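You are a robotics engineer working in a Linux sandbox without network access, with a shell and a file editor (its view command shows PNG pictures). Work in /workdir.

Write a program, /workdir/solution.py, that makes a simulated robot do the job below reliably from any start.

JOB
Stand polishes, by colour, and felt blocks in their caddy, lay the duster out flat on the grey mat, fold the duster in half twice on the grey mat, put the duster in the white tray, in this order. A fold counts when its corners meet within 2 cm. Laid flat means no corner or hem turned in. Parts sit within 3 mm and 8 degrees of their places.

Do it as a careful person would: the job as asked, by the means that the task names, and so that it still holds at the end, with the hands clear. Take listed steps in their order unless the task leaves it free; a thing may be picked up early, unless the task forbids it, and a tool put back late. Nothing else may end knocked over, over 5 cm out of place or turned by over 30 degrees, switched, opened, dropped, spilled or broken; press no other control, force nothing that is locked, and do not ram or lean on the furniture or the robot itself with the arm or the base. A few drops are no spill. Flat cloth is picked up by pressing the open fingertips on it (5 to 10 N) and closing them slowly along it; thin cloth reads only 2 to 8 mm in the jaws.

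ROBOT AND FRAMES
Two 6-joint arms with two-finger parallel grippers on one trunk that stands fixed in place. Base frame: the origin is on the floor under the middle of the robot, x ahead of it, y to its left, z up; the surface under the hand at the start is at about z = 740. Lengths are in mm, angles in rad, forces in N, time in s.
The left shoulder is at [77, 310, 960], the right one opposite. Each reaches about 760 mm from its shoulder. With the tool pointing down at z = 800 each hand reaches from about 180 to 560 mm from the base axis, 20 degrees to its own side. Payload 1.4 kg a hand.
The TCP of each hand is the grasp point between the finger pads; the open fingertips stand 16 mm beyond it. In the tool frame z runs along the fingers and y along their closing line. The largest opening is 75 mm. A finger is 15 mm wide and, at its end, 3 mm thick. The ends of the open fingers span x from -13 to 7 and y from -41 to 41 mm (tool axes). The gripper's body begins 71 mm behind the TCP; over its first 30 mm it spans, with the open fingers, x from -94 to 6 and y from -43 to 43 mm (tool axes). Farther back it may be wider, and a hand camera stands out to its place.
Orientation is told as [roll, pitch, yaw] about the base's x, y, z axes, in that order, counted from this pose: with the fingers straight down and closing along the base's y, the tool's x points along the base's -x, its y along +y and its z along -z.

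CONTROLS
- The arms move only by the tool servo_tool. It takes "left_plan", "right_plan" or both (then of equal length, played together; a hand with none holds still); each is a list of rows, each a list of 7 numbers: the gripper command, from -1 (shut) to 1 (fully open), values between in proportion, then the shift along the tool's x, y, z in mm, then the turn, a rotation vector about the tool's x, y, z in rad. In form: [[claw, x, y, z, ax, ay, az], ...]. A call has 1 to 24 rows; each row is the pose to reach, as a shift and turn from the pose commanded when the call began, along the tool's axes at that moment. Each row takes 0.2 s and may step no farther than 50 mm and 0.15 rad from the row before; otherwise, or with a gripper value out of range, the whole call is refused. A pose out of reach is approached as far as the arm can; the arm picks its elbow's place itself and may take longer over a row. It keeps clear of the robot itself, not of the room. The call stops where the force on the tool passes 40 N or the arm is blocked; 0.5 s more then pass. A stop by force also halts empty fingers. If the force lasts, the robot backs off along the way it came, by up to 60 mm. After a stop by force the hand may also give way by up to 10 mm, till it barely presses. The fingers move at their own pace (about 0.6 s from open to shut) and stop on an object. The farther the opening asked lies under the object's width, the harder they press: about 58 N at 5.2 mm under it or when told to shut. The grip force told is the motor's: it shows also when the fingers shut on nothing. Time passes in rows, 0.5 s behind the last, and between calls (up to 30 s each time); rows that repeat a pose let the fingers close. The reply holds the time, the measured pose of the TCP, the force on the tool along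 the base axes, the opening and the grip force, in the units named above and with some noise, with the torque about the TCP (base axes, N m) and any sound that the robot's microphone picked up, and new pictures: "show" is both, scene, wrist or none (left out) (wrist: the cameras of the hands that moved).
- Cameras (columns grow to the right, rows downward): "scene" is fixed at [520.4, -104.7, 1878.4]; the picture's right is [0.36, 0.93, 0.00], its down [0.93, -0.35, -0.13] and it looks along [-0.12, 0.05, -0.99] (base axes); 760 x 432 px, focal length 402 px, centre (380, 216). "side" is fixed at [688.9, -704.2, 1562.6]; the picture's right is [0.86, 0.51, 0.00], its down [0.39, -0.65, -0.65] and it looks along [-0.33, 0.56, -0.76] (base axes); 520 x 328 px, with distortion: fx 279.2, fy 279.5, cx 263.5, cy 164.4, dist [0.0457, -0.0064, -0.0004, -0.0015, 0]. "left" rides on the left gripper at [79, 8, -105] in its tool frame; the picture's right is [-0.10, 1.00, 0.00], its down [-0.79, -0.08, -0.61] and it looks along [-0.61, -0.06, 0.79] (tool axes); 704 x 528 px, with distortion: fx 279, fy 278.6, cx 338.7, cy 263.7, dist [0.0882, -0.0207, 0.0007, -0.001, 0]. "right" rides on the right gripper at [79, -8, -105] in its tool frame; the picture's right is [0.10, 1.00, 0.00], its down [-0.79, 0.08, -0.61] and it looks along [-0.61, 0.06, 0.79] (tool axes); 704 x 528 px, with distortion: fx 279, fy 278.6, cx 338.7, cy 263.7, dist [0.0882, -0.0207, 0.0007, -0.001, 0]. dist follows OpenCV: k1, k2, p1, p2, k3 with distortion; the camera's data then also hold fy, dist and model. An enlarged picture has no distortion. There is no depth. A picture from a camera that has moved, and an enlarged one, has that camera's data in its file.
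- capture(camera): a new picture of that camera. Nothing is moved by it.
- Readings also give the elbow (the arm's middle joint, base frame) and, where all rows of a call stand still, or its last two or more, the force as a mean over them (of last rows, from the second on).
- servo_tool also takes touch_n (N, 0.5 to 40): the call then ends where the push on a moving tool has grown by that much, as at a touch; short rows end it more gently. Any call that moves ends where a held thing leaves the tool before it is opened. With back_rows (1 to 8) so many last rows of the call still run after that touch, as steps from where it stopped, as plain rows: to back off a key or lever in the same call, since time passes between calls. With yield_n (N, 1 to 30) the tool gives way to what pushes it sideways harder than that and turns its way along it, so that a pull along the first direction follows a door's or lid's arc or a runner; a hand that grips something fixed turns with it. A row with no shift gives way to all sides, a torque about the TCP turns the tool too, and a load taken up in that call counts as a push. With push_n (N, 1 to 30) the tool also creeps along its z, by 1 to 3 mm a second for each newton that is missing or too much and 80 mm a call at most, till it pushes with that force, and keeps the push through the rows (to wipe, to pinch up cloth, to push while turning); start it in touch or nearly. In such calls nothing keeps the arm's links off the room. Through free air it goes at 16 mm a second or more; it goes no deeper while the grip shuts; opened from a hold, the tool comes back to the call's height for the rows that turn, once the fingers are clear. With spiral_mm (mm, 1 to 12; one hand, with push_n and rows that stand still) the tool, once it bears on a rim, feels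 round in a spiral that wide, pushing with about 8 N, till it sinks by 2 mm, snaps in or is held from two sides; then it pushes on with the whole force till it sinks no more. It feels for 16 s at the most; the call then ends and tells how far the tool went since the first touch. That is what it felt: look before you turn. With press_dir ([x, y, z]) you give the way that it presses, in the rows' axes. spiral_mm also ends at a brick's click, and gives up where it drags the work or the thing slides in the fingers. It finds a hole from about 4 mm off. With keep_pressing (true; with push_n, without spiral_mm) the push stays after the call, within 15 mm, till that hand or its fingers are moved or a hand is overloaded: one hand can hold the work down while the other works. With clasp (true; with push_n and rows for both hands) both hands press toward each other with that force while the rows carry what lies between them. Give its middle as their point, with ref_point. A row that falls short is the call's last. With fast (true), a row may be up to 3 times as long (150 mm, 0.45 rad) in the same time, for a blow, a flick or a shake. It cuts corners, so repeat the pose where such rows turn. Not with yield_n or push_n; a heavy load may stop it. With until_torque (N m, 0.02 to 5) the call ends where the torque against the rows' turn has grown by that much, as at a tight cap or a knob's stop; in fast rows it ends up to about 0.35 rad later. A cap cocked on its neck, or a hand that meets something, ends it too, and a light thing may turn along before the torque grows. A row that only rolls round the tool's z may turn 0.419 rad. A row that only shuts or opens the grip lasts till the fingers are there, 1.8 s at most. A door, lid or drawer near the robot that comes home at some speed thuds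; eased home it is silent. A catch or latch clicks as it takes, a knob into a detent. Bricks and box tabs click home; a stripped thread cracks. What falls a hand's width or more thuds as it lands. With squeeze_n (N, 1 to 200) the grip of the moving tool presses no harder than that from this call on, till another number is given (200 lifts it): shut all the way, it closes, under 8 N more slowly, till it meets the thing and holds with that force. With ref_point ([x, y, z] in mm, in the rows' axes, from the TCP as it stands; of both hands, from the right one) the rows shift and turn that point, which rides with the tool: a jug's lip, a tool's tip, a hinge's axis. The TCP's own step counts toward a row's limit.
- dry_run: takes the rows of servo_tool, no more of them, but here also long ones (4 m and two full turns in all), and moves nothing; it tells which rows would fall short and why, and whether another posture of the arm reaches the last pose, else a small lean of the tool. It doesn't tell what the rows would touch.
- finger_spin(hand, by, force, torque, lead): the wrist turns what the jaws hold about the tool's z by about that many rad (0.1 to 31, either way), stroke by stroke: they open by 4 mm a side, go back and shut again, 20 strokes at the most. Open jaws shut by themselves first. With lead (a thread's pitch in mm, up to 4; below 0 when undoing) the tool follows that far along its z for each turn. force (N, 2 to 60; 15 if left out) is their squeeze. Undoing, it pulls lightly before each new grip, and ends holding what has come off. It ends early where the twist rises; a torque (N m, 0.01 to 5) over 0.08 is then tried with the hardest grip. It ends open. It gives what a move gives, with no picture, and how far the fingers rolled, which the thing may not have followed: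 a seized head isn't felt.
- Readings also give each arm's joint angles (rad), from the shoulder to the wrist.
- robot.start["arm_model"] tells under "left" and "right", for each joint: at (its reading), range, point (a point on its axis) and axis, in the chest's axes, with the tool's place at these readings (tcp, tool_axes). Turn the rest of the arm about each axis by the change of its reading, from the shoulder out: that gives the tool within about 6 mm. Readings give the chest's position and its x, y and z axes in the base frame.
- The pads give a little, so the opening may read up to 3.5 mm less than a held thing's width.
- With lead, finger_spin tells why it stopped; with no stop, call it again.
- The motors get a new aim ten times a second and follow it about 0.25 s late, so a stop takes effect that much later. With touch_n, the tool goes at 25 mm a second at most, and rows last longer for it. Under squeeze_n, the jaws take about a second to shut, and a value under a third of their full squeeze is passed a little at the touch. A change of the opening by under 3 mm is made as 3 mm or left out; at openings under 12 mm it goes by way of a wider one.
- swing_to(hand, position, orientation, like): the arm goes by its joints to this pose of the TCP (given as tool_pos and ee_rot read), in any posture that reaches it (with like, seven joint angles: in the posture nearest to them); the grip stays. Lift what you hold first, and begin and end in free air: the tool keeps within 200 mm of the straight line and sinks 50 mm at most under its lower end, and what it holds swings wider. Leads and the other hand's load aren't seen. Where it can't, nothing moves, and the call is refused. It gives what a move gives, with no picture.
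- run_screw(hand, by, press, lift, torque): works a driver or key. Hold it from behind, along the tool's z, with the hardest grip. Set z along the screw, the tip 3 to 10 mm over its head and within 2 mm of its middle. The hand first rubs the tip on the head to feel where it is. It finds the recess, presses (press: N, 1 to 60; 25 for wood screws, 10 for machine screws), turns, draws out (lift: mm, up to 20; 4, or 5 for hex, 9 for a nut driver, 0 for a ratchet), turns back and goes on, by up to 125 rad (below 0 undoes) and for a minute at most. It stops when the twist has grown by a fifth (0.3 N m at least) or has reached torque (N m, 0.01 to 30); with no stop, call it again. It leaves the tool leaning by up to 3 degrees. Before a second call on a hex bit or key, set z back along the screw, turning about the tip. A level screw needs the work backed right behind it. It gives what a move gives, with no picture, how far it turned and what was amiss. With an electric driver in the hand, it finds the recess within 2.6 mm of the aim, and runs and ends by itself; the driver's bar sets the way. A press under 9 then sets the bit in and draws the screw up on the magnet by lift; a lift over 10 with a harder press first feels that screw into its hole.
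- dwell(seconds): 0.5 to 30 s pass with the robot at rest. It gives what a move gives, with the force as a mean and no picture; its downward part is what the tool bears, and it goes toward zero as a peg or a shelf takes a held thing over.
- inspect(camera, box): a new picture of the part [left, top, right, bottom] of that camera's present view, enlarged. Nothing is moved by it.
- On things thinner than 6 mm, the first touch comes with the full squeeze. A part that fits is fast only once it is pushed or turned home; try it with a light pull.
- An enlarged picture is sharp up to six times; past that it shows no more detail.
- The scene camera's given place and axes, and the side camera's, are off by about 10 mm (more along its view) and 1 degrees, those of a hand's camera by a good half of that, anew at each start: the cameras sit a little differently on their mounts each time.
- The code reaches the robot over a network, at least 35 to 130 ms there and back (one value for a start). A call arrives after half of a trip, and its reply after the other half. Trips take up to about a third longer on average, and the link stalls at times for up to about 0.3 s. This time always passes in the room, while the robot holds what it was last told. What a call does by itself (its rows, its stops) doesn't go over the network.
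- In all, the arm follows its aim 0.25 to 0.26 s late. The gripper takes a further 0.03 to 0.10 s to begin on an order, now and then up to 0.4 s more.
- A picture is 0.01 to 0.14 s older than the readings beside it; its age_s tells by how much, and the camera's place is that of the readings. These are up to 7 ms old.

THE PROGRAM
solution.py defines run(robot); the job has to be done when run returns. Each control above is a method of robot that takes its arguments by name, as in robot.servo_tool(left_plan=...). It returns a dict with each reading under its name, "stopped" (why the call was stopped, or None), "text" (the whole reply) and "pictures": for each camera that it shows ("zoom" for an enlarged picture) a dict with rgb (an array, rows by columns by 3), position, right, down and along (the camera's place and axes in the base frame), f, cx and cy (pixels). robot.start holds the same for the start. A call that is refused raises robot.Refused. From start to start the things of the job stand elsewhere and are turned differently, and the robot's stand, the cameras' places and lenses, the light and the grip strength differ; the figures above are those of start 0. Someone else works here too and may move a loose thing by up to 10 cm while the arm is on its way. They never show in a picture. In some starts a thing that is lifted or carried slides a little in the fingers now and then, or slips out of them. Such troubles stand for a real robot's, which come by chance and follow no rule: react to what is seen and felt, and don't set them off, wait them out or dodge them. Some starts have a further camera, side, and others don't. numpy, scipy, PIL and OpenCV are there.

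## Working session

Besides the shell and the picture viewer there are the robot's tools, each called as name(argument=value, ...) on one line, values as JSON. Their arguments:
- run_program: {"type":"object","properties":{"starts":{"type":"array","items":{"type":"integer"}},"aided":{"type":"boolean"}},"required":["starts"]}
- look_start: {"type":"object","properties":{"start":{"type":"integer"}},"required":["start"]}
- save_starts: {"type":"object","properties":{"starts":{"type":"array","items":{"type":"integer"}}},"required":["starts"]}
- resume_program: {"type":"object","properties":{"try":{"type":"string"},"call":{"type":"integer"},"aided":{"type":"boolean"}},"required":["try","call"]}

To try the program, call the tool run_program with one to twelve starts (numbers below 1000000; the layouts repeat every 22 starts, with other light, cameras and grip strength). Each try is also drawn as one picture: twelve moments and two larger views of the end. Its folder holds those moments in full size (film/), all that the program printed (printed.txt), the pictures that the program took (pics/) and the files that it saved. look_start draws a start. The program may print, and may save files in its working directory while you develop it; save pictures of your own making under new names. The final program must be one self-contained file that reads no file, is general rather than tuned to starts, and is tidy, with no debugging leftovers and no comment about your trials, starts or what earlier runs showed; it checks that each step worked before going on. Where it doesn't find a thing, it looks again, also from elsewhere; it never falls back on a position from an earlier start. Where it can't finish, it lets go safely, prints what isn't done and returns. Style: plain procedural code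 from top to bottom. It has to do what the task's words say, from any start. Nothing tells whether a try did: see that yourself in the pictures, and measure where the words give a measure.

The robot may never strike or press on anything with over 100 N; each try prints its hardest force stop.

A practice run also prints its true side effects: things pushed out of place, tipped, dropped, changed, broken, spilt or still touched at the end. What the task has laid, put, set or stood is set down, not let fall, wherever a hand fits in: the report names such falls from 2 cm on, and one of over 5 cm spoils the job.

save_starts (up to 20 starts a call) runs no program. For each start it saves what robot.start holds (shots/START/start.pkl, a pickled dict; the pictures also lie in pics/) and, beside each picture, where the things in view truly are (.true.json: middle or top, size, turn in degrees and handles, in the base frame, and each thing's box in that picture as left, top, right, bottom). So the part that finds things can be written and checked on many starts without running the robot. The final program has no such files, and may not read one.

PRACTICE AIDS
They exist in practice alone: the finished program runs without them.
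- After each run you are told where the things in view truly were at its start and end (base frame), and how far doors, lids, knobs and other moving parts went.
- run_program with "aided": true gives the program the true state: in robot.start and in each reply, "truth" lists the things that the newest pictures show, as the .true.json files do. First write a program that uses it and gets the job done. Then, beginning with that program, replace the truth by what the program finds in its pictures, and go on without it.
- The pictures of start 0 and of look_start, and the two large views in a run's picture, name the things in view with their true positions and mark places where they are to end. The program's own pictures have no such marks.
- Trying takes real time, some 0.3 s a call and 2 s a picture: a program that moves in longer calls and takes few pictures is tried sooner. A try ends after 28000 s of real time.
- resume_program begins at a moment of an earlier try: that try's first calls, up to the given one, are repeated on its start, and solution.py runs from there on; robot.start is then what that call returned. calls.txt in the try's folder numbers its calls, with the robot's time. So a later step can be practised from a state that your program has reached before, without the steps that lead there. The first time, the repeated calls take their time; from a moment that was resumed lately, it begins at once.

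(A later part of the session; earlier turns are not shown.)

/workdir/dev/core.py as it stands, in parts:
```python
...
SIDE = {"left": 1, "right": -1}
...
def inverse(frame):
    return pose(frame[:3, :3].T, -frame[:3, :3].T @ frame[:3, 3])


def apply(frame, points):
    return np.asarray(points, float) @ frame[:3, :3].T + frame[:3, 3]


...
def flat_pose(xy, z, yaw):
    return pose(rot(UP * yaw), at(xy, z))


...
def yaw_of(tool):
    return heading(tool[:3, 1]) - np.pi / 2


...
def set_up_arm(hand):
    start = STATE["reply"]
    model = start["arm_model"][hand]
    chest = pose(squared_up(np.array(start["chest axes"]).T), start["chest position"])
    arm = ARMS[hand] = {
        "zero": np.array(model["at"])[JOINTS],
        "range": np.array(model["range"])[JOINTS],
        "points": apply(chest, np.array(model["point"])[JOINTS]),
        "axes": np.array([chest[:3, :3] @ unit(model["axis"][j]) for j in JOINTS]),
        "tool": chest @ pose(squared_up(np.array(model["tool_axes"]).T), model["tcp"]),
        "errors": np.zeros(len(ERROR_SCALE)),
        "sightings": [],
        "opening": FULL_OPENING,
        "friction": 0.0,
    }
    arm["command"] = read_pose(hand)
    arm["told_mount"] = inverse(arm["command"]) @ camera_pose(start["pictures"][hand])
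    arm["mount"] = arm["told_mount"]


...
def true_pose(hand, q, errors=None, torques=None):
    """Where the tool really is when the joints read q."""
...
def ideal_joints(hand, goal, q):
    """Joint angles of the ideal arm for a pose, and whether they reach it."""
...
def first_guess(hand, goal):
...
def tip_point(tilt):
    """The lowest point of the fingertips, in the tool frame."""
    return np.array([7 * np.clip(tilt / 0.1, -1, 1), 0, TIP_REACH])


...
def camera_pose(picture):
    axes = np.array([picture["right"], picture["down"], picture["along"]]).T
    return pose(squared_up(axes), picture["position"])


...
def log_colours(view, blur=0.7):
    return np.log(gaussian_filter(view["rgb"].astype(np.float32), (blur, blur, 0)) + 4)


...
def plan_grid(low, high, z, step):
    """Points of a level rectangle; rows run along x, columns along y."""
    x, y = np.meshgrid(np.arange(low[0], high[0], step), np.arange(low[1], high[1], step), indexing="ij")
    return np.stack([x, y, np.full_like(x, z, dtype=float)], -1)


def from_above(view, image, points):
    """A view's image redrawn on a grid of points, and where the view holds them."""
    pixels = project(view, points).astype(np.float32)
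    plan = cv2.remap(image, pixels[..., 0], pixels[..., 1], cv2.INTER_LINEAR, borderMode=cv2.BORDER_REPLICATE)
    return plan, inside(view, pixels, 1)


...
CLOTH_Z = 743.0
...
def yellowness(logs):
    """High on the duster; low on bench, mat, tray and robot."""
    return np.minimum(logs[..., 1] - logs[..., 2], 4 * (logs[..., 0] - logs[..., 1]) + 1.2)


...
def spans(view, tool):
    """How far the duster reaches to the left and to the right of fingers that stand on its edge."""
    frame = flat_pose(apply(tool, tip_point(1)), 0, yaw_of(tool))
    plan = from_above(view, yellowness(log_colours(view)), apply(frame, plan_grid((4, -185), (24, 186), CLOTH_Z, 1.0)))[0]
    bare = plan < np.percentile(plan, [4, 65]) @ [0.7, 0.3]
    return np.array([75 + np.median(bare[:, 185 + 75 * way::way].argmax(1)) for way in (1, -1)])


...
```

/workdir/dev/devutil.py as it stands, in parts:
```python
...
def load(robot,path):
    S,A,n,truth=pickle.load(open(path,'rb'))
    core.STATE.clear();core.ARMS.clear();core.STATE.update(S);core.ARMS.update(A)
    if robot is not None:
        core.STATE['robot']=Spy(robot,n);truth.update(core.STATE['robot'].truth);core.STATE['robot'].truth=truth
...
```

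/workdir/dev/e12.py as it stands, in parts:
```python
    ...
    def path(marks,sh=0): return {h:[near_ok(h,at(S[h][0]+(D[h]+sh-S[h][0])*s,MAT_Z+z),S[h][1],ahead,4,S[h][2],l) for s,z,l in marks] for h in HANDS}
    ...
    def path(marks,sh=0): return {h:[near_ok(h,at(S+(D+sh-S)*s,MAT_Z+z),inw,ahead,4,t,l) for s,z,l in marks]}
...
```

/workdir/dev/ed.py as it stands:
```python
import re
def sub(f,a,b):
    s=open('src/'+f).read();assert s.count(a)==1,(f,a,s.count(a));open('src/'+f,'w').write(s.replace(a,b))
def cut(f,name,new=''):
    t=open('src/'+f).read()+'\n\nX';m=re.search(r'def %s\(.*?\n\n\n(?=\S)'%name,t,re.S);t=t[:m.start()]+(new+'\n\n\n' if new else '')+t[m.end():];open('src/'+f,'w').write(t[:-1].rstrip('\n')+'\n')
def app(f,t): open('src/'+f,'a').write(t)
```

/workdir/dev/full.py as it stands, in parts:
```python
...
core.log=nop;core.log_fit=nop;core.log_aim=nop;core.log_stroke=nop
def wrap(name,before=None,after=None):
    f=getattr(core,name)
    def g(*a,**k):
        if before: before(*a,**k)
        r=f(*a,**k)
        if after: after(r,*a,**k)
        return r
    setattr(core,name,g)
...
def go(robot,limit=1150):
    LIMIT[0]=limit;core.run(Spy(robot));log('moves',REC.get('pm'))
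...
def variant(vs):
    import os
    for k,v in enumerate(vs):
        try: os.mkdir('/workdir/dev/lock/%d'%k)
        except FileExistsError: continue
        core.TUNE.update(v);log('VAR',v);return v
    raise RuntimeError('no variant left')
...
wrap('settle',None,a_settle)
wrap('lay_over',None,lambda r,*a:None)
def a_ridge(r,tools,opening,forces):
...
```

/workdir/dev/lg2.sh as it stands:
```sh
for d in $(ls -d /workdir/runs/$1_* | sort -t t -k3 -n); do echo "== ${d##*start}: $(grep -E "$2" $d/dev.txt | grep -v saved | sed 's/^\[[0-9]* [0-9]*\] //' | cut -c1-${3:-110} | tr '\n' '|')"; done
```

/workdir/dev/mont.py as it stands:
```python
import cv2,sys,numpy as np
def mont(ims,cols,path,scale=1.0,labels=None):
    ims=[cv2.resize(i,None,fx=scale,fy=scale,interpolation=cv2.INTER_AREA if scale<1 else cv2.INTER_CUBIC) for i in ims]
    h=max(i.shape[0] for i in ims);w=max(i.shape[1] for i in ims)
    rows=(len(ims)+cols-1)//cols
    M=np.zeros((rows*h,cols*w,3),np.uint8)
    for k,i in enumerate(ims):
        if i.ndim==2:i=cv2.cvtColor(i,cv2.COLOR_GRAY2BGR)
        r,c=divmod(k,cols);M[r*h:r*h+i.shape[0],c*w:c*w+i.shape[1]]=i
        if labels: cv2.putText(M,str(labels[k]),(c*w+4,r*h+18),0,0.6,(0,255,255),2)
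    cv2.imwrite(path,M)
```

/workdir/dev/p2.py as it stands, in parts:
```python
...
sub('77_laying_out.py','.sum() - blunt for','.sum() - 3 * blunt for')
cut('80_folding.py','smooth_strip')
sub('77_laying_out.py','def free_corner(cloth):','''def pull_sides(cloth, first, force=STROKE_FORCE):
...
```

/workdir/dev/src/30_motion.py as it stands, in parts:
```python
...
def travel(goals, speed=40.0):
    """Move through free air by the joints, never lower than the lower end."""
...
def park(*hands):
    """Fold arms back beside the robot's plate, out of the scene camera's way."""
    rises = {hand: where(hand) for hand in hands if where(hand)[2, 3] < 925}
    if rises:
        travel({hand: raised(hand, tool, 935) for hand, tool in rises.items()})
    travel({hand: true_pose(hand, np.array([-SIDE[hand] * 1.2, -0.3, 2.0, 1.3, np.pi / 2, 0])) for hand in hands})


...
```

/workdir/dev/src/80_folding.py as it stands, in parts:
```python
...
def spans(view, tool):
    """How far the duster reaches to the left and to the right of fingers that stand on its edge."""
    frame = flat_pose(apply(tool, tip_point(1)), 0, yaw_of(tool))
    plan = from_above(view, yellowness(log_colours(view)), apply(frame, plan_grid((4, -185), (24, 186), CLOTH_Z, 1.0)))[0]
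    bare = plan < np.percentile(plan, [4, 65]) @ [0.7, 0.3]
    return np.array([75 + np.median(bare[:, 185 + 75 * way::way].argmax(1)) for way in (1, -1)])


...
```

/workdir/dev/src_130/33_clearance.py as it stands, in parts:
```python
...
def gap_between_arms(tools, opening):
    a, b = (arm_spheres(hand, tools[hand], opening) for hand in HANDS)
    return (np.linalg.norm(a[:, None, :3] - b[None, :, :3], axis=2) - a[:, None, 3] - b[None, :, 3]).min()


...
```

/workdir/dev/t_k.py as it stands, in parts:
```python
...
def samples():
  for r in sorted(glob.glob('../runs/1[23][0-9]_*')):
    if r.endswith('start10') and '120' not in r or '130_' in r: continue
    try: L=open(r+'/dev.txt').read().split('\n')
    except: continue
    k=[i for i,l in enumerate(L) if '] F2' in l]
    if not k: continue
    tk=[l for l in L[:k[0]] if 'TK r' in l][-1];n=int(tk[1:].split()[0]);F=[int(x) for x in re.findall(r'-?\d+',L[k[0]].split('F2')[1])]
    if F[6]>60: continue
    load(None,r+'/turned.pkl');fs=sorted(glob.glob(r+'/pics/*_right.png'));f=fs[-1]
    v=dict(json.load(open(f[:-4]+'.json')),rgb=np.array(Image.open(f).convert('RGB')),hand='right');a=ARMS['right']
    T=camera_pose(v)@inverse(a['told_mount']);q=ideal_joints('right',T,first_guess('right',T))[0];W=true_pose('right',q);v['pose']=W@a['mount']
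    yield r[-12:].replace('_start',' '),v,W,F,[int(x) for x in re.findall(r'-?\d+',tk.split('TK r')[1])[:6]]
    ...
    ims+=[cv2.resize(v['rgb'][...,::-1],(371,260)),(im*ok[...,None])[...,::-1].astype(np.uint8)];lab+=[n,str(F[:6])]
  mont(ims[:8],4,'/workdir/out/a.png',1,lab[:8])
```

```bash
cd /workdir/dev; sed -i "s/wrap('lay_over',None,lambda r,\*a:None)//" full.py; cat > t_sp.py <<'E'
import sys;sys.path.insert(0,'.')
from full import *
import json,glob
from PIL import Image
from mont import *
ims=[]
for n in (265,268,220):
    r='../runs/133_start%d'%n;load(None,r+'/turned.pkl');f=sorted(glob.glob(r+'/pics/*_right.png'))[-1]
    v=dict(json.load(open(f[:-4]+'.json')),rgb=np.array(Image.open(f).convert('RGB')),hand='right');a=ARMS['right']
    T=camera_pose(v)@inverse(a['told_mount']);q=ideal_joints('right',T,first_guess('right',T))[0];W=true_pose('right',q);v['pose']=W@a['mount']
    fr=flat_pose(apply(W,tip_point(1)),0,yaw_of(W));G=apply(fr,plan_grid((-30,-185),(230,186),745,1.))
    im,ok=from_above(v,v['rgb'],G);y=from_above(v,yellowness(log_colours(v)),G)[0]
    print(n,spans(v,W),y[44,::12].round(1))
    ims+=[cv2.resize(v['rgb'][...,::-1],(371,260)),(im*ok[...,None])[...,::-1].astype(np.uint8),cv2.cvtColor(np.clip(y*150,0,255).astype(np.uint8),cv2.COLOR_GRAY2BGR)]
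mont(ims,3,'/workdir/out/a.png',1,['']*9)
E
python3 t_sp.py; grep -n "def save\|def load" -A7 e*.py dv.py 2>/dev/null | head -40; nproc
```

```text
265 [145.   88.5] [-0.1 -0.1 -0.1 -0.2 -0.2 -0.2 -0.1  0.4  0.6  0.6  0.7  0.8  0.9  0.8  0.9  0.1  0.1  0.5  0.5  0.6  0.6  0.6  0.6  0.6  0.6  0.6  0.6  0.7 -0.1 -0.1  0.1]
268 [151.5  75. ] [-0.1 -0.1 -0.1 -0.1 -0.2 -0.2 -0.2 -0.1  0.2  0.4  0.7  0.8  0.8  1.   1.   0.4  0.3  0.7  0.5  0.6  0.6  0.6  0.6  0.7  0.5  0.7  0.9  1.  -0.1 -0.1 -0.1]
220 [146. 138.] [-0.1 -0.2 -0.2 -0.2 -0.2  0.5  0.6  0.6  0.6  0.6  0.7  0.6  0.6  0.9  0.9  0.1  0.2  0.5  0.8  1.   0.8  0.5  0.6  0.7  0.8  0.7  0.5  0.7 -0.1 -0.1  0. ]
2
```

View /workdir/out/a.png

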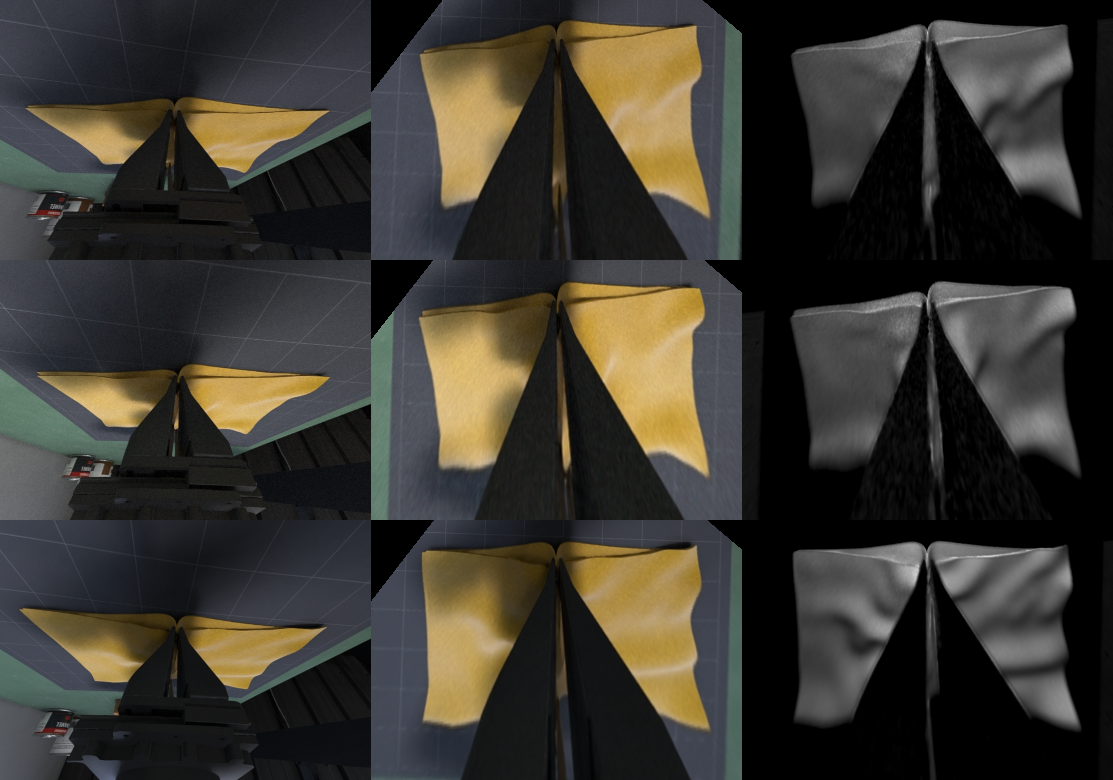

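```bash
cd /workdir/dev; python3 - <<'E'
from ed import *
sub('80_folding.py','plan_grid((4, -185), (24, 186), CLOTH_Z, 1.0)','plan_grid((16, -185), (36, 186), CLOTH_Z, 1.0)')
s=open('full.py').read()
s=s.replace("        if before: before(*a,**k)\n","        if before: safe(before,*a,**k)\n").replace("        if after: after(r,*a,**k)\n","        if after: safe(after,r,*a,**k)\n").replace("def wrap(name","def safe(f,*a,**k):\n    try: f(*a,**k)\n    except (TypeError,KeyError,IndexError,ValueError,NameError) as e: log('HARN',repr(e))\ndef wrap(name")
open('full.py','w').write(s)
E
python3 mk.py; python3 t_sp.py | cut -c1-30; grep -n "stopped" ../runs/133_start238/dev.txt | cut -c1-260 | head -20; grep -c . ../runs/133_start238/calls.txt; grep -E "LAY|LAG|PARTS|FRAME" ../runs/133_start238/dev.txt
```

```text
2273 lines; dup set() unused [] undefined set()
265 [148.  138.5] [-0.1 -0.1 -
268 [153. 138.] [-0.1 -0.1 -0.
220 [148. 138.] [-0.1 -0.2 -0.
6:[228 387] call 228 servo_tool stopped:  [] ['left hand out of reach, approached as far as the arm can: row 3 (row 3: the arm would meet the other arm; short by 12.0 mm and 0.0 rad)'] [] 
7:[315 548] call 315 servo_tool stopped:  [] ["left hand out of reach, approached as far as the arm can: row 5 (row 5: the arm would meet the robot's body; short by 3.0 mm and 0.017 rad)"] [] 
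13:[405 722] call 405 servo_tool stopped:  [] ["left hand out of reach, approached as far as the arm can: row 7 (row 7: the arm would meet the robot's body; short by 8.0 mm and 0.0 rad)"] [] 
14:[409 733] call 409 servo_tool stopped: in row 15 (right hand): the force on the tool passed its limit at 52 N (the readings are from after the stop); the commanded pose is now the measured one [[1.107, -0.175, 0.0, 1.723, 1.26, 1.525, -0.082]] [] [('right',
15:[412 735] call 412 servo_tool stopped: in row 2 (right hand): the arm was blocked; the commanded pose is now the measured one [[1.105, -0.199, 0.0, 1.758, 1.234, 1.531, -0.08]] [] [] ['pull_corners', 'stroke', 'hover', 'set_jaws']
16:[419 748] call 419 servo_tool stopped:  [] ["left hand out of reach, approached as far as the arm can: row 5 (row 5: the arm would meet the robot's body; short by 5.0 mm and 0.017 rad)"] [] 
21:[441 802] call 441 servo_tool stopped:  [] ['right hand out of reach, approached as far as the arm can: row 3 (row 3: joint 4 at its end (1 is at the shoulder); short by 12.0 mm and 0.017 rad)'] [] 
22:[445 807] call 445 servo_tool stopped: in row 10 (right hand): the arm was blocked; the commanded pose is now the measured one [[0.435, 0.024, 0.0, 2.206, 0.541, 1.475, -0.143]] [] [] ['stroke', 'hover', 'travel', 'follow']
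23:[446 809] call 446 servo_tool stopped: in row 4 (right hand): the arm was blocked (hand on the robot's body); the commanded pose is now the measured one [[0.524, 0.272, 0.0, 2.321, 0.34, 1.534, -0.077]] [] [] ['stroke', 'hover', 'travel', 'follow']
24:[465 843] call 465 servo_tool stopped:  [] ["left hand out of reach, approached as far as the arm can: row 4 (row 4: the arm would meet the robot's body; short by 5.0 mm and 0.017 rad)"] [] 
25:[469 854] call 469 servo_tool stopped: in row 16 (right hand): the arm was blocked; the commanded pose is now the measured one [[1.22, -0.335, 0.0, 2.051, 1.236, 1.588, 0.005]] [] [] ['withdraw', 'park', 'travel', 'follow']
536
[60 100] FRAME [20, 2]
[191 321] PARTS 321
[321 559] LAY lldpppp 0.956
[331 582] LAG r1 l2
[425 759] LAY pppppp 0.948
[435 784] LAG r-12 l-25
[484 877] LAY ppp 0.966
[493 899] LAG r-8 l-3
[530 977] LAG l-5 r-10
```

```bash
cd /workdir/dev; cat > t_p.py <<'E'
import sys;sys.path.insert(0,'.')
from full import *
load(None,'../runs/133_start238/turned.pkl')
for a in (1.2,1.1,1.0):
    P={h:true_pose(h,np.array([-SIDE[h]*a,-.3,2.,1.3,np.pi/2,0])) for h in HANDS};print(a,[I(P[h][:3,3]) for h in HANDS],gap_between_arms(P,75))
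print(I(true_pose('right',np.array([1.107,-0.175,1.723,1.26,1.525,-0.082]))[:3,3]));print(ARMS['right']['errors'].round(3),ARMS['left']['errors'].round(3))
E
python3 t_p.py; sed -n '14p' ../runs/133_start238/dev.txt | cut -c250-500; sed -n '408,411p' ../runs/133_start238/calls.txt | cut -c1-300; cat src/33_clearance.py; cd ../runs; grep -l "force on the tool" 1[23][0-9]_*/dev.txt; grep -h "was blocked" 13[0-3]_*/dev.txt | grep -c park
```

```text
1.2 [[154, 471, 995], [119, -96, 1012]] 231.8967669118107
1.1 [[170, 463, 995], [139, -106, 1012]] 248.1477468319859
1.0 [[185, 453, 995], [159, -117, 1012]] 269.82499811458655
[165, -43, 1065]
[  0.    0.1  -0.1  -0.1   0.   -0.   -0.   -0.    0.  -24.6  -5.3  -8.3   0.   -0.    0.   -0.4   1.5  -6.7  -0.    0.   -0. ] [-0.   0.   0.   0.  -0.1 -0.   0.   0.   0.  24.6  5.3  1.   0.  -0.   0.  -0.6  0.6 -0.3  0.   0.   0. ]
'right', [170.3, -70.3, 1044.1], [-1.0, -2.4, -3.5])] ['withdraw', 'park', 'travel', 'follow']
408 729.8 s servo_tool
409 733.4 s servo_tool
410 733.5 s capture
411 733.6 s inspect
# ---------------------------------------------------------------- clearance

def block(place, yaw, half, top, radius=0.0, bottom=BENCH_Z):
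    """An upright obstacle: a rectangle, grown by a radius."""
    return np.array([place[0], place[1], yaw, half[0], half[1], radius, bottom, top], float)


def hand_spheres(hand, opening):
    """The hand as balls (x, y, z, radius) in its tool frame."""
    finger = [(x, r - 0.5, z, r) for z, r, xs in ((13, 3, (-6, 0, 5)), (3, 4.5, (-13, -5, 3)), (-8, 6, (-21, -10, 1)),
                                                 (-22, 9, (-34, -18, -2)), (-42, 13, (-58, -32, -5)),
                                                 (-58, 15, (-83, -45, -6))) for x in xs]
    balls = [(x, side * (opening / 2 + y), z, r) for x, y, z, r in finger for side in (1, -1)]
    balls += [(x, y, -80, 17) for x in (-80, -45, -10) for y in (-30, 0, 30)]
    balls += [(-45, 0, -115, 34), (-45, 0, -175, 42), (5, 0, -122, 14), (40, 0, -122, 14),
              (86, 8 * SIDE[hand], -118, 24)]
    return np.array(balls, float)


def room(balls, tool, obstacles):
    """The least gap between balls that ride on a tool and some obstacles."""
    centres = apply(tool, balls[:, :3])
    x, y, yaw, half_x, half_y, radius, bottom, top = np.array(obstacles).T[:, :, None]
    local = (centres[:, 0] - x + 1j * (centres[:, 1] - y)) * np.exp(-1j * yaw)
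    aside = box_distance(np.abs(local.real) - half_x, np.abs(local.imag) - half_y) - radius
    above = np.maximum(bottom - centres[:, 2], centres[:, 2] - top)
    return (box_distance(aside, above) - balls[:, 3]).min()


def box_distance(a, b):
    """Signed distance from a box, given how far a point lies beyond two of its faces."""
    return np.hypot(np.maximum(a, 0), np.maximum(b, 0)) + np.minimum(np.maximum(a, b), 0)


def bench_block():
    return block((0, 0), 0, (2000, 2000), BENCH_Z, bottom=0)


def fixtures():
    """The robot's own trunk and shoulders, and the walls beyond the bench's left and far edges."""
    middle = STATE["mat"][:2, 3]
    return [block((0, 0), 0, (175, 420), 895), block((0, 0), 0, (125, 370), 1050),
            block(middle + [0, 750], 0, (900, 100), 2000), block(middle + [460, 0], 0, (100, 900), 2000)]


def workable(hand, tools, opening):
    """Whether a hand reaches all these poses and stays clear of what stands about."""
    obstacles = fixtures() + STATE.get("standing", [])
    return all(room(hand_spheres(hand, opening), tool, obstacles) > 10 and in_reach(hand, tool) for tool in tools)


def arm_spheres(hand, tool, opening):
    """A hand and its forearm as balls (x, y, z, radius) in the room."""
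    balls, points = hand_spheres(hand, opening), chain(hand, joints_for(hand, tool)[0])[1]
    forearm = [[*points[3] + (points[2] - points[3]) * share, 48] for share in np.linspace(0, 1, 8)]
    return np.vstack([np.c_[apply(tool, balls[:, :3]), balls[:, 3]], forearm])


def gap_between_arms(tools, opening):
    a, b = (arm_spheres(hand, tools[hand], opening) for hand in HANDS)
    return (np.linalg.norm(a[:, None, :3] - b[None, :, :3], axis=2) - a[:, None, 3] - b[None, :, 3]).min()


def bearing_to(hand, place):
    return heading(np.asarray(place)[:2] - ARMS[hand]["points"][0, :2])


130_start221/dev.txt
131_start220/dev.txt
131_start238/dev.txt
132_start231/dev.txt
132_start238/dev.txt
133_start238/dev.txt
2
```

```bash
cd /workdir/dev; python3 - <<'E'
from ed import *
sub('30_motion.py','''    travel({hand: true_pose(hand, np.array([-SIDE[hand] * 1.2, -0.3, 2.0, 1.3, np.pi / 2, 0])) for hand in hands})''','''    swivels = {"left": -1.2, "right": 1.0}
    travel({hand: true_pose(hand, np.array([swivels[hand], -0.3, 2.0, 1.3, np.pi / 2, 0])) for hand in hands})''')
E
python3 mk.py; rm -rf lock; mkdir lock; cat > ../solution.py <<'E'
import sys; sys.path.insert(0,'/workdir/dev')
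from full import *
@guarded
def run(robot):
    variant([{'trial':1},{'trial':0}]*6);go(robot,1400)
E
python3 -c "import full; print('ok')"; grep -n "lambda r" full.py | cut -c1-150
```

```text
2274 lines; dup set() unused [] undefined set()
ok
30:wrap('calibrate',None,lambda r:save('cal'));wrap('stock_caddy',None,lambda r:(save('stocked'),log('PARTS %.0f'%STATE['robot'].t)))
```

run_program(starts=[280,281,283,240,233,248,231,245,249,268,273,272], aided=true)

```text
start 280: the program ran to its end; ended at 755 s after 428 calls; force stops 0; side effects: none; picture: runs/134_start280/film.png
truly, at the start (base frame, mm): polish caddy middle [532.0, 384.0, 757.0], turned -87.0 degrees; coarse polish middle [416.0, 338.0, 786.0], turned 100.0 degrees; medium polish middle [412.0, 267.0, 786.0], turned 71.0 degrees; fine polish middle [465.0, 550.0, 786.0], turned 46.0 degrees; felt block middle [344.0, 400.0, 772.0], turned -5.0 degrees; felt block middle [249.0, 352.0, 772.0], turned 44.0 degrees; duster middle [346.0, -309.0, 741.0], its own corners [[185.0, -161.0, 726.0], [198.0, -463.0, 741.0], [502.0, -451.0, 741.0], [484.0, -150.0, 746.0]], 100% lying open; grey mat top [425.0, 20.0, 742.0], turned -90.0 degrees; white tray top [610.0, -291.0, 744.0], turned -83.0 degrees; tray middle [610.0, -291.0, 752.0], turned -83.0 degrees
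truly, at the end (base frame, mm): polish caddy middle [532.0, 384.0, 757.0], turned -87.0 degrees; coarse polish middle [527.0, 475.0, 794.0], turned 177.0 degrees; medium polish middle [530.0, 423.0, 794.0], turned 89.0 degrees; fine polish middle [533.0, 371.0, 794.0], turned -56.0 degrees; felt block middle [535.0, 324.0, 780.0], turned 93.0 degrees; felt block middle [537.0, 286.0, 780.0], turned -87.0 degrees; duster middle [615.0, -298.0, 751.0], its own corners [[690.0, -224.0, 745.0], [684.0, -231.0, 750.0], [678.0, -221.0, 748.0], [679.0, -223.0, 747.0]], 27% lying open; grey mat top [425.0, 20.0, 742.0], turned -90.0 degrees; white tray top [610.0, -291.0, 744.0], turned -83.0 degrees
Done: the caddy is stocked and the duster lies in the tray, folded twice.

start 281: the program ran to its end; ended at 758 s after 408 calls; force stops 0; side effects: none; picture: runs/134_start281/film.png
truly, at the start (base frame, mm): polish caddy middle [547.0, 505.0, 757.0], turned -78.0 degrees; coarse polish middle [371.0, 515.0, 786.0], turned 88.0 degrees; medium polish middle [374.0, 378.0, 786.0], turned -178.0 degrees; fine polish middle [378.0, 587.0, 786.0], turned -29.0 degrees; felt block middle [310.0, 519.0, 772.0], turned -108.0 degrees; felt block middle [445.0, 428.0, 772.0], turned -136.0 degrees; duster middle [393.0, -177.0, 740.0], its own corners [[241.0, -16.0, 735.0], [237.0, -318.0, 727.0], [537.0, -331.0, 741.0], [543.0, -30.0, 742.0]], 100% lying open; grey mat top [475.0, 170.0, 742.0], turned -90.0 degrees; white tray top [660.0, -178.0, 744.0], turned -83.0 degrees
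truly, at the end (base frame, mm): polish caddy middle [546.0, 505.0, 757.0], turned -78.0 degrees; coarse polish middle [527.0, 594.0, 794.0], turned 144.0 degrees; medium polish middle [538.0, 544.0, 794.0], turned -167.0 degrees; fine polish middle [548.0, 492.0, 794.0], turned 16.0 degrees; felt block middle [558.0, 447.0, 780.0], turned -78.0 degrees; felt block middle [567.0, 409.0, 780.0], turned -79.0 degrees; duster middle [619.0, 81.0, 749.0], its own corners [[682.0, 155.0, 741.0], [681.0, 163.0, 748.0], [674.0, 167.0, 745.0], [668.0, 164.0, 744.0]], 26% lying open; grey mat top [475.0, 170.0, 742.0], turned -90.0 degrees; white tray top [660.0, -178.0, 744.0], turned -83.0 degrees
Stopped: row 7 steps farther than a row can; nothing moved. Not done: put it in the tray.

start 283: the program ran to its end; ended at 816 s after 444 calls; force stops 0; side effects: none; picture: runs/134_start283/film.png
truly, at the start (base frame, mm): polish caddy middle [536.0, 440.0, 757.0], turned -100.0 degrees; coarse polish middle [416.0, 419.0, 786.0], turned -70.0 degrees; medium polish middle [410.0, 290.0, 786.0], turned -78.0 degrees; fine polish middle [418.0, 546.0, 786.0], turned -127.0 degrees; felt block middle [356.0, 362.0, 772.0], turned 137.0 degrees; felt block middle [311.0, 279.0, 774.0], turned -159.0 degrees; duster middle [394.0, -258.0, 741.0], its own corners [[240.0, -99.0, 734.0], [238.0, -402.0, 732.0], [540.0, -410.0, 741.0], [542.0, -108.0, 746.0]], 100% lying open; grey mat top [475.0, 70.0, 742.0], turned -90.0 degrees; white tray top [653.0, -279.0, 744.0], turned -94.0 degrees
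truly, at the end (base frame, mm): polish caddy middle [535.0, 440.0, 757.0], turned -100.0 degrees; coarse polish middle [550.0, 530.0, 794.0], turned -19.0 degrees; medium polish middle [542.0, 479.0, 794.0], turned -57.0 degrees; fine polish middle [533.0, 427.0, 794.0], turned -78.0 degrees; felt block middle [526.0, 382.0, 780.0], turned 81.0 degrees; felt block middle [518.0, 344.0, 780.0], turned 80.0 degrees; duster middle [647.0, -274.0, 752.0], its own corners [[709.0, -201.0, 745.0], [719.0, -203.0, 750.0], [711.0, -193.0, 747.0], [706.0, -193.0, 746.0]], 26% lying open; grey mat top [475.0, 70.0, 742.0], turned -90.0 degrees; white tray top [653.0, -279.0, 744.0], turned -94.0 degrees
Done: the caddy is stocked and the duster lies in the tray, folded twice.

start 240: the program ran to its end; ended at 588 s after 328 calls; force stops 0; side effects: none; picture: runs/134_start240/film.png
truly, at the start (base frame, mm): polish caddy middle [510.0, 441.0, 757.0], turned 81.0 degrees; coarse polish middle [333.0, 326.0, 786.0], turned -57.0 degrees; medium polish middle [416.0, 314.0, 786.0], turned -75.0 degrees; fine polish middle [377.0, 472.0, 786.0], turned -98.0 degrees; felt block middle [301.0, 494.0, 772.0], turned 177.0 degrees; felt block middle [365.0, 392.0, 772.0], turned -94.0 degrees; duster middle [405.0, -280.0, 750.0], its own corners [[315.0, -150.0, 741.0], [282.0, -356.0, 741.0], [477.0, -402.0, 741.0], [502.0, -167.0, 741.0]], 52% lying open; grey mat top [475.0, 70.0, 742.0], turned -90.0 degrees; white tray top [665.0, -265.0, 744.0], turned -79.0 degrees
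truly, at the end (base frame, mm): polish caddy middle [510.0, 441.0, 757.0], turned 81.0 degrees; coarse polish middle [495.0, 350.0, 794.0], turned 54.0 degrees; medium polish middle [503.0, 402.0, 794.0], turned -69.0 degrees; fine polish middle [511.0, 453.0, 794.0], turned -62.0 degrees; felt block middle [519.0, 499.0, 780.0], turned -99.0 degrees; felt block middle [526.0, 537.0, 780.0], turned -99.0 degrees; duster middle [472.0, 85.0, 744.0], its own corners [[333.0, 247.0, 743.0], [306.0, -44.0, 743.0], [606.0, -70.0, 743.0], [622.0, 228.0, 743.0]], 99% lying open; grey mat top [475.0, 70.0, 742.0], turned -90.0 degrees; white tray top [665.0, -265.0, 744.0], turned -79.0 degrees
Stopped: the duster lies out of reach. Not done: lay the duster out and fold it in half; fold it in half again; put it in the tray.

start 233: the program ran to its end; ended at 1226 s after 668 calls; force stops 0; side effects: none; picture: runs/134_start233/film.png
truly, at the start (base frame, mm): polish caddy middle [567.0, 471.0, 757.0], turned -22.0 degrees; coarse polish middle [391.0, 424.0, 786.0], turned -89.0 degrees; medium polish middle [312.0, 363.0, 786.0], turned 55.0 degrees; fine polish middle [367.0, 517.0, 786.0], turned 176.0 degrees; felt block middle [309.0, 620.0, 772.0], turned -163.0 degrees; felt block middle [398.0, 362.0, 772.0], turned -94.0 degrees; duster middle [399.0, -208.0, 741.0], its own corners [[242.0, -52.0, 737.0], [244.0, -354.0, 738.0], [547.0, -358.0, 741.0], [545.0, -56.0, 746.0]], 100% lying open; grey mat top [475.0, 120.0, 742.0], turned -90.0 degrees; white tray top [679.0, -205.0, 744.0], turned -79.0 degrees
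truly, at the end (base frame, mm): polish caddy middle [565.0, 471.0, 757.0], turned -23.0 degrees; coarse polish middle [481.0, 507.0, 794.0], turned -128.0 degrees; medium polish middle [528.0, 486.0, 794.0], turned 17.0 degrees; fine polish middle [577.0, 466.0, 794.0], turned 138.0 degrees; felt block middle [656.0, 433.0, 780.0], turned 157.0 degrees; felt block middle [620.0, 449.0, 780.0], turned 157.0 degrees; duster middle [609.0, 42.0, 746.0], its own corners [[688.0, 114.0, 743.0], [671.0, 118.0, 747.0], [669.0, 124.0, 745.0], [672.0, 119.0, 745.0]], 28% lying open; grey mat top [475.0, 120.0, 742.0], turned -90.0 degrees; white tray top [680.0, -202.0, 744.0], turned -79.0 degrees
Stopped: the hand gets no hold of the folded duster. Not done: put it in the tray.

start 248: the program ran to its end; ended at 762 s after 423 calls; force stops 0; side effects: none; picture: runs/134_start248/film.png
truly, at the start (base frame, mm): polish caddy middle [581.0, 400.0, 757.0], turned -66.0 degrees; coarse polish middle [392.0, 336.0, 786.0], turned -116.0 degrees; medium polish middle [459.0, 255.0, 786.0], turned 37.0 degrees; fine polish middle [301.0, 363.0, 786.0], turned -175.0 degrees; felt block middle [372.0, 416.0, 772.0], turned 16.0 degrees; felt block middle [301.0, 259.0, 772.0], turned -130.0 degrees; duster middle [392.0, -308.0, 740.0], its own corners [[246.0, -142.0, 737.0], [239.0, -443.0, 716.0], [530.0, -468.0, 741.0], [548.0, -166.0, 744.0]], 100% lying open; grey mat top [475.0, 20.0, 742.0], turned -90.0 degrees; white tray top [673.0, -306.0, 744.0], turned -85.0 degrees
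truly, at the end (base frame, mm): polish caddy middle [581.0, 400.0, 757.0], turned -66.0 degrees; coarse polish middle [544.0, 484.0, 794.0], turned -17.0 degrees; medium polish middle [564.0, 436.0, 794.0], turned 45.0 degrees; fine polish middle [586.0, 388.0, 794.0], turned 88.0 degrees; felt block middle [605.0, 346.0, 780.0], turned -67.0 degrees; felt block middle [620.0, 310.0, 780.0], turned -66.0 degrees; duster middle [669.0, -303.0, 751.0], its own corners [[730.0, -222.0, 745.0], [730.0, -232.0, 750.0], [731.0, -224.0, 749.0], [730.0, -221.0, 747.0]], 26% lying open; grey mat top [475.0, 20.0, 742.0], turned -90.0 degrees; white tray top [673.0, -306.0, 744.0], turned -85.0 degrees
Done: the caddy is stocked and the duster lies in the tray, folded twice.

start 231: the program ran to its end; ended at 1408 s after 714 calls; force stops 0; side effects: none; picture: runs/134_start231/film.png
truly, at the start (base frame, mm): polish caddy middle [552.0, 415.0, 757.0], turned 69.0 degrees; coarse polish middle [384.0, 261.0, 786.0], turned 53.0 degrees; medium polish middle [501.0, 232.0, 786.0], turned 94.0 degrees; fine polish middle [396.0, 328.0, 786.0], turned -80.0 degrees; felt block middle [312.0, 366.0, 772.0], turned 100.0 degrees; felt block middle [329.0, 229.0, 772.0], turned 177.0 degrees; duster middle [390.0, -365.0, 740.0], its own corners [[238.0, -207.0, 728.0], [237.0, -509.0, 727.0], [537.0, -516.0, 741.0], [538.0, -214.0, 744.0]], 100% lying open; grey mat top [475.0, -30.0, 742.0], turned -90.0 degrees; white tray top [663.0, -352.0, 744.0], turned -90.0 degrees
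truly, at the end (base frame, mm): polish caddy middle [552.0, 415.0, 757.0], turned 69.0 degrees; coarse polish middle [520.0, 330.0, 794.0], turned 123.0 degrees; medium polish middle [538.0, 379.0, 794.0], turned 119.0 degrees; fine polish middle [556.0, 427.0, 794.0], turned -25.0 degrees; felt block middle [573.0, 469.0, 780.0], turned 69.0 degrees; felt block middle [587.0, 507.0, 780.0], turned 69.0 degrees; duster middle [440.0, -36.0, 747.0], its own corners [[278.0, 77.0, 743.0], [358.0, -128.0, 745.0], [537.0, -199.0, 743.0], [575.0, 96.0, 744.0]], 75% lying open; grey mat top [475.0, -30.0, 742.0], turned -90.0 degrees; white tray top [663.0, -352.0, 744.0], turned -90.0 degrees
Stopped: dev time limit. Not done: lay the duster out and fold it in half; fold it in half again; put it in the tray.

start 245: the program ran to its end; ended at 895 s after 490 calls; force stops 0; side effects: none; picture: runs/134_start245/film.png
truly, at the start (base frame, mm): polish caddy middle [589.0, 420.0, 757.0], turned 112.0 degrees; coarse polish middle [455.0, 392.0, 786.0], turned -70.0 degrees; medium polish middle [458.0, 278.0, 787.0], turned 126.0 degrees; fine polish middle [385.0, 570.0, 786.0], turned -64.0 degrees; felt block middle [318.0, 472.0, 772.0], turned 108.0 degrees; felt block middle [353.0, 387.0, 772.0], turned -59.0 degrees; duster middle [388.0, -279.0, 740.0], its own corners [[237.0, -125.0, 720.0], [238.0, -426.0, 728.0], [538.0, -427.0, 741.0], [533.0, -125.0, 742.0]], 100% lying open; grey mat top [475.0, 70.0, 742.0], turned -90.0 degrees; white tray top [687.0, -272.0, 744.0], turned -82.0 degrees
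truly, at the end (base frame, mm): polish caddy middle [588.0, 420.0, 757.0], turned 113.0 degrees; coarse polish middle [623.0, 337.0, 794.0], turned -137.0 degrees; medium polish middle [603.0, 385.0, 794.0], turned 134.0 degrees; fine polish middle [582.0, 432.0, 794.0], turned -162.0 degrees; felt block middle [564.0, 474.0, 780.0], turned 113.0 degrees; felt block middle [550.0, 511.0, 780.0], turned -68.0 degrees; duster middle [687.0, -267.0, 748.0], its own corners [[747.0, -177.0, 745.0], [731.0, -188.0, 750.0], [730.0, -177.0, 748.0], [737.0, -177.0, 747.0]], 28% lying open; grey mat top [475.0, 70.0, 742.0], turned -90.0 degrees; white tray top [687.0, -272.0, 744.0], turned -82.0 degrees
Done: the caddy is stocked and the duster lies in the tray, folded twice.

start 249: the program ran to its end; ended at 778 s after 454 calls; force stops 0; side effects: none; picture: runs/134_start249/film.png
truly, at the start (base frame, mm): polish caddy middle [581.0, 479.0, 757.0], turned -109.0 degrees; coarse polish middle [408.0, 454.0, 786.0], turned 50.0 degrees; medium polish middle [449.0, 345.0, 786.0], turned 28.0 degrees; fine polish middle [425.0, 568.0, 786.0], turned 168.0 degrees; felt block middle [321.0, 576.0, 772.0], turned 9.0 degrees; felt block middle [315.0, 399.0, 772.0], turned 22.0 degrees; duster middle [399.0, -238.0, 742.0], its own corners [[263.0, -64.0, 743.0], [237.0, -363.0, 718.0], [529.0, -403.0, 741.0], [562.0, -117.0, 741.0]], 100% lying open; grey mat top [475.0, 120.0, 742.0], turned -90.0 degrees; white tray top [671.0, -224.0, 744.0], turned -64.0 degrees
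truly, at the end (base frame, mm): polish caddy middle [580.0, 479.0, 757.0], turned -109.0 degrees; coarse polish middle [611.0, 565.0, 794.0], turned 76.0 degrees; medium polish middle [593.0, 516.0, 794.0], turned 53.0 degrees; fine polish middle [576.0, 468.0, 794.0], turned -166.0 degrees; felt block middle [548.0, 387.0, 780.0], turned 71.0 degrees; felt block middle [560.0, 425.0, 780.0], turned 71.0 degrees; duster middle [679.0, -230.0, 748.0], its own corners [[726.0, -134.0, 745.0], [712.0, -136.0, 749.0], [710.0, -135.0, 748.0], [712.0, -135.0, 747.0]], 27% lying open; grey mat top [475.0, 120.0, 742.0], turned -90.0 degrees; white tray top [671.0, -224.0, 744.0], turned -64.0 degrees
Done: the caddy is stocked and the duster lies in the tray, folded twice.

start 268: the program ran to its end; ended at 730 s after 426 calls; force stops 0; side effects: none; picture: runs/134_start268/film.png
truly, at the start (base frame, mm): polish caddy middle [496.0, 389.0, 757.0], turned -81.0 degrees; coarse polish middle [300.0, 326.0, 786.0], turned 17.0 degrees; medium polish middle [386.0, 318.0, 786.0], turned -26.0 degrees; fine polish middle [346.0, 387.0, 786.0], turned 40.0 degrees; felt block middle [290.0, 466.0, 772.0], turned -96.0 degrees; felt block middle [268.0, 257.0, 772.0], turned 26.0 degrees; duster middle [347.0, -395.0, 741.0], its own corners [[200.0, -229.0, 741.0], [187.0, -530.0, 726.0], [485.0, -554.0, 741.0], [503.0, -253.0, 742.0]], 100% lying open; grey mat top [425.0, 20.0, 742.0], turned -90.0 degrees; white tray top [621.0, -333.0, 744.0], turned -93.0 degrees
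truly, at the end (base frame, mm): polish caddy middle [495.0, 390.0, 757.0], turned -82.0 degrees; coarse polish middle [482.0, 480.0, 794.0], turned 40.0 degrees; medium polish middle [489.0, 428.0, 794.0], turned -2.0 degrees; fine polish middle [497.0, 378.0, 794.0], turned -57.0 degrees; felt block middle [504.0, 332.0, 780.0], turned 98.0 degrees; felt block middle [510.0, 293.0, 780.0], turned 99.0 degrees; duster middle [623.0, -322.0, 748.0], its own corners [[710.0, -257.0, 745.0], [694.0, -255.0, 749.0], [692.0, -247.0, 748.0], [693.0, -250.0, 747.0]], 28% lying open; grey mat top [425.0, 20.0, 742.0], turned -90.0 degrees; white tray top [621.0, -333.0, 744.0], turned -93.0 degrees
Done: the caddy is stocked and the duster lies in the tray, folded twice.

start 273: the program ran to its end; ended at 763 s after 422 calls; force stops 0; side effects: none; picture: runs/134_start273/film.png
truly, at the start (base frame, mm): polish caddy middle [543.0, 451.0, 757.0], turned -108.0 degrees; coarse polish middle [373.0, 373.0, 786.0], turned -140.0 degrees; medium polish middle [405.0, 307.0, 786.0], turned -84.0 degrees; fine polish middle [308.0, 565.0, 786.0], turned -32.0 degrees; felt block middle [340.0, 494.0, 772.0], turned 58.0 degrees; felt block middle [278.0, 361.0, 772.0], turned 131.0 degrees; duster middle [349.0, -351.0, 741.0], its own corners [[188.0, -199.0, 735.0], [197.0, -501.0, 741.0], [501.0, -496.0, 741.0], [491.0, -195.0, 742.0]], 100% lying open; grey mat top [425.0, 70.0, 742.0], turned -90.0 degrees; white tray top [657.0, -248.0, 744.0], turned -89.0 degrees
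truly, at the end (base frame, mm): polish caddy middle [543.0, 451.0, 757.0], turned -108.0 degrees; coarse polish middle [570.0, 537.0, 794.0], turned -98.0 degrees; medium polish middle [554.0, 488.0, 794.0], turned -42.0 degrees; fine polish middle [539.0, 438.0, 794.0], turned -5.0 degrees; felt block middle [525.0, 394.0, 780.0], turned 72.0 degrees; felt block middle [513.0, 358.0, 780.0], turned -108.0 degrees; duster middle [658.0, -237.0, 750.0], its own corners [[729.0, -168.0, 745.0], [727.0, -168.0, 750.0], [729.0, -163.0, 748.0], [729.0, -165.0, 747.0]], 26% lying open; grey mat top [425.0, 70.0, 742.0], turned -90.0 degrees; white tray top [657.0, -248.0, 744.0], turned -89.0 degrees
Done: the caddy is stocked and the duster lies in the tray, folded twice.

start 272: the program ran to its end; ended at 867 s after 475 calls; force stops 0; side effects: none; picture: runs/134_start272/film.png
truly, at the start (base frame, mm): polish caddy middle [497.0, 359.0, 757.0], turned 98.0 degrees; coarse polish middle [328.0, 359.0, 786.0], turned -107.0 degrees; medium polish middle [319.0, 235.0, 786.0], turned 44.0 degrees; fine polish middle [359.0, 516.0, 786.0], turned -120.0 degrees; felt block middle [269.0, 418.0, 772.0], turned -112.0 degrees; felt block middle [320.0, 301.0, 772.0], turned -92.0 degrees; duster middle [349.0, -304.0, 741.0], its own corners [[199.0, -140.0, 740.0], [188.0, -442.0, 733.0], [490.0, -461.0, 741.0], [502.0, -159.0, 745.0]], 100% lying open; grey mat top [425.0, 20.0, 742.0], turned -90.0 degrees; white tray top [638.0, -335.0, 744.0], turned -91.0 degrees
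truly, at the end (base frame, mm): polish caddy middle [497.0, 359.0, 757.0], turned 98.0 degrees; coarse polish middle [509.0, 269.0, 794.0], turned 156.0 degrees; medium polish middle [502.0, 321.0, 794.0], turned 97.0 degrees; fine polish middle [495.0, 372.0, 794.0], turned -67.0 degrees; felt block middle [483.0, 457.0, 780.0], turned -83.0 degrees; felt block middle [489.0, 419.0, 780.0], turned -82.0 degrees; duster middle [638.0, -335.0, 751.0], its own corners [[716.0, -268.0, 745.0], [712.0, -271.0, 750.0], [706.0, -260.0, 748.0], [707.0, -264.0, 747.0]], 26% lying open; grey mat top [425.0, 20.0, 742.0], turned -90.0 degrees; white tray top [638.0, -335.0, 744.0], turned -91.0 degrees
Done: the caddy is stocked and the duster lies in the tray, folded twice.
```

```bash
cd /workdir/dev; sh lg2.sh 134 "VAR|LAY|TB0|TK r .* .* .* .* .* .* |THIN| S |F2|TR |EXC|HARN|force on" 70
```

```text
== 231: [- 0] VAR {'trial': 0}|LAY ldppppp 0.946|LAY ppppppp 0.965|THIN ['left'] 0.0 2.4|LAY ppp 0.964|THIN ['left'] 0.0 2.4|LAY ppp 0.957|THIN ['left'] 0.0 2.7|LAY p 0.971|THIN ['left'] 0.0 2.7|
== 233: [- 0] VAR {'trial': 0}|LAY ldppp 0.982|THIN ['right'] 2.6 0.0|LAY p 0.980|THIN ['right'] 2.6 0.0|LAY p 0.985|THIN ['right'] 2.3 0.0|LAY pp 0.985|TB0 [[-2, -3], [-3, -1]]|TK r [-1, 14] [131, 132, -136, -131] 3.2|S [42, 29] TN -36,-24 5,4 -10,-3 =49 W (2.0, 3.2)|S [15, 14] TN -8,-11 6,3 -9,-2 =20|S [10, 11] TN -3,-11 7,1 -9,-4 =17|F2 -4,-11 6,0 -10,-4 =16|TR -6,-16 6,3 -1,2 =22 box [[176, -65], [333, 102]] tray [0, 0]|TR -7,-16 5,2 -2,1 =22 box [[173, -67], [332, 101]] tray [0, 1]|TR -8,-15 4,2 -2,1 =21 box [[170, -68], [332, 101]] tray [0, 2]|TR -8,-15 5,2 -1,1 =21 box [[167, -69], [333, 105]] tray [1, 0]|
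== 240: [- 0] VAR {'trial': 0}|LAY ldppppppp 0.934|
== 245: [- 0] VAR {'trial': 1}|LAY ldppppp 0.950|TB0 [[-4, -9], [-4, 1]]|TB0 [[-3, -6], [-1, 1]]|TK r [8, 13] [130, 134, -135, -133] 3.8|S [7, 11] TN -2,-2 4,7 2,12 =15 W (4.2, 3.4)|S [5, 9] TN 0,-5 5,3 3,9 =14|F2 0,-5 5,3 3,9 =14|TR -1,-10 1,7 -10,7 =19 box [[-75, -89], [85, 88]] tray [0, 0]|
== 248: [- 0] VAR {'trial': 0}|LAY ldppp 0.946|TB0 [[-4, -6], [-5, 1]]|TK r [4, 24] [131, 137, -119, -126] 2.7|S [2, 1] BF -2,2 -3,0 -2,6 =6 W (2.3, 2.7)|F2 -2,2 -2,0 -2,5 =5|TR -1,0 -3,-1 -11,1 =11 box [[-79, -75], [76, 84]] tray [0, 0]|
== 249: [- 0] VAR {'trial': 0}|LAY ldpp 0.982|TB0 [[-3, -4], [-2, 0]]|TK r [5, 15] [131, 133, -135, -130] 4.6|S [20, 14] TN -16,-16 4,-2 -7,-9 =25 W (2.2, 4.6)|S [8, 12] TN -4,-12 4,0 -6,-6 =15|S [8, 12] TN -3,-12 4,0 -4,-5 =14|F2 -4,-12 4,0 -4,-5 =15|TR -5,-13 1,2 -1,0 =16 box [[-94, -89], [61, 76]] tray [0, 0]|
== 268: [- 0] VAR {'trial': 1}|LAY lp 0.979|TB0 [[-4, -5], [-3, -2]]|TB0 [[-1, -6], [-1, -2]]|TK r [6, 14] [133, 135, -135, -134] 4.2|S [22, 20] TN -17,-20 4,-1 -5,-10 =28 W (3.6, 3.9)|S [10, 12] TN -6,-14 3,-1 -6,-8 =15|S [10, 13] TN -6,-13 3,-1 -6,-7 =14|F2 -7,-14 3,-1 -6,-8 =16|TR -6,-17 3,1 -5,-1 =21 box [[-74, -85], [86, 76]] tray [0, 0]|
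== 272: [- 0] VAR {'trial': 1}|LAY ldp 0.978|TB0 [[-6, -8], [-4, 1]]|TB0 [[3, -6], [4, 1]]|THIN ['right'] 2.1 1.9|TB0 [[0, -13], [0, 0]]|TK r [5, 16] [131, 132, -133, -132] 5.3|S [12, 11] TF -2,-8 7,1 -4,-9 =15 W (1.8, 5.1)|S [9, 10] TF -1,-7 6,1 -3,-10 =14|S [8, 10] TF -1,-7 5,0 -3,-11 =14|F2 -1,-7 5,1 -2,-10 =13|TR -4,-9 4,1 -7,-5 =13 box [[-78, -77], [76, 72]] tray [0, 0]|
== 273: [- 0] VAR {'trial': 0}|LAY ldppp 0.961|TB0 [[-4, -8], [-1, 2]]|TK r [8, 21] [131, 137, -121, -123] 2.7|S [2, 3] BN -1,5 2,1 0,3 =5 W (2.3, 2.7)|F2 -1,4 2,0 -1,2 =5|TR -3,0 2,0 -3,2 =5 box [[-76, -75], [85, 75]] tray [0, 0]|
== 280: [- 0] VAR {'trial': 1}|LAY ldp 0.976|TB0 [[-3, -4], [-2, 2]]|THIN ['right'] 2.9 0.0|TB0 [[-3, -6], [0, 0]]|TK r [5, 16] [134, 137, -129, -131] 3.5|S [21, 16] TN -15,-14 5,2 3,-2 =26 W (2.3, 3.5)|S [7, 8] TN -1,-9 6,1 4,-4 =13|F2 -1,-8 6,2 1,-4 =13|TR -2,-11 2,1 -9,-4 =12 box [[-91, -88], [70, 75]] tray [0, 0]|
== 281: [- 0] VAR {'trial': 1}|LAY ldp 0.976|TB0 [[1, -8], [-1, 2]]|TB0 [[1, -9], [1, 1]]|TK r [-1, 10] [134, 134, -133, -133] 4.0|S [9, 10] TF -9,-15 5,-8 -1,-17 =17 W (2.0, 3.7)|S [4, 8] TF -10,-13 5,-9 1,-16 =16|F2 -10,-13 4,-9 0,-16 =16|
== 283: [- 0] VAR {'trial': 1}|LAY ldppp 0.953|TB0 [[-5, -9], [-5, -1]]|TB0 [[-2, -6], [0, 0]]|TK r [8, 14] [133, 137, -131, -130] 4.2|S [9, 4] TF -8,-4 2,-9 -8,-13 =15 W (2.1, 4.0)|F2 -9,-5 1,-9 -8,-13 =15|TR -8,-4 0,-5 -9,-14 =16 box [[-76, -74], [88, 88]] tray [0, 0]|
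```

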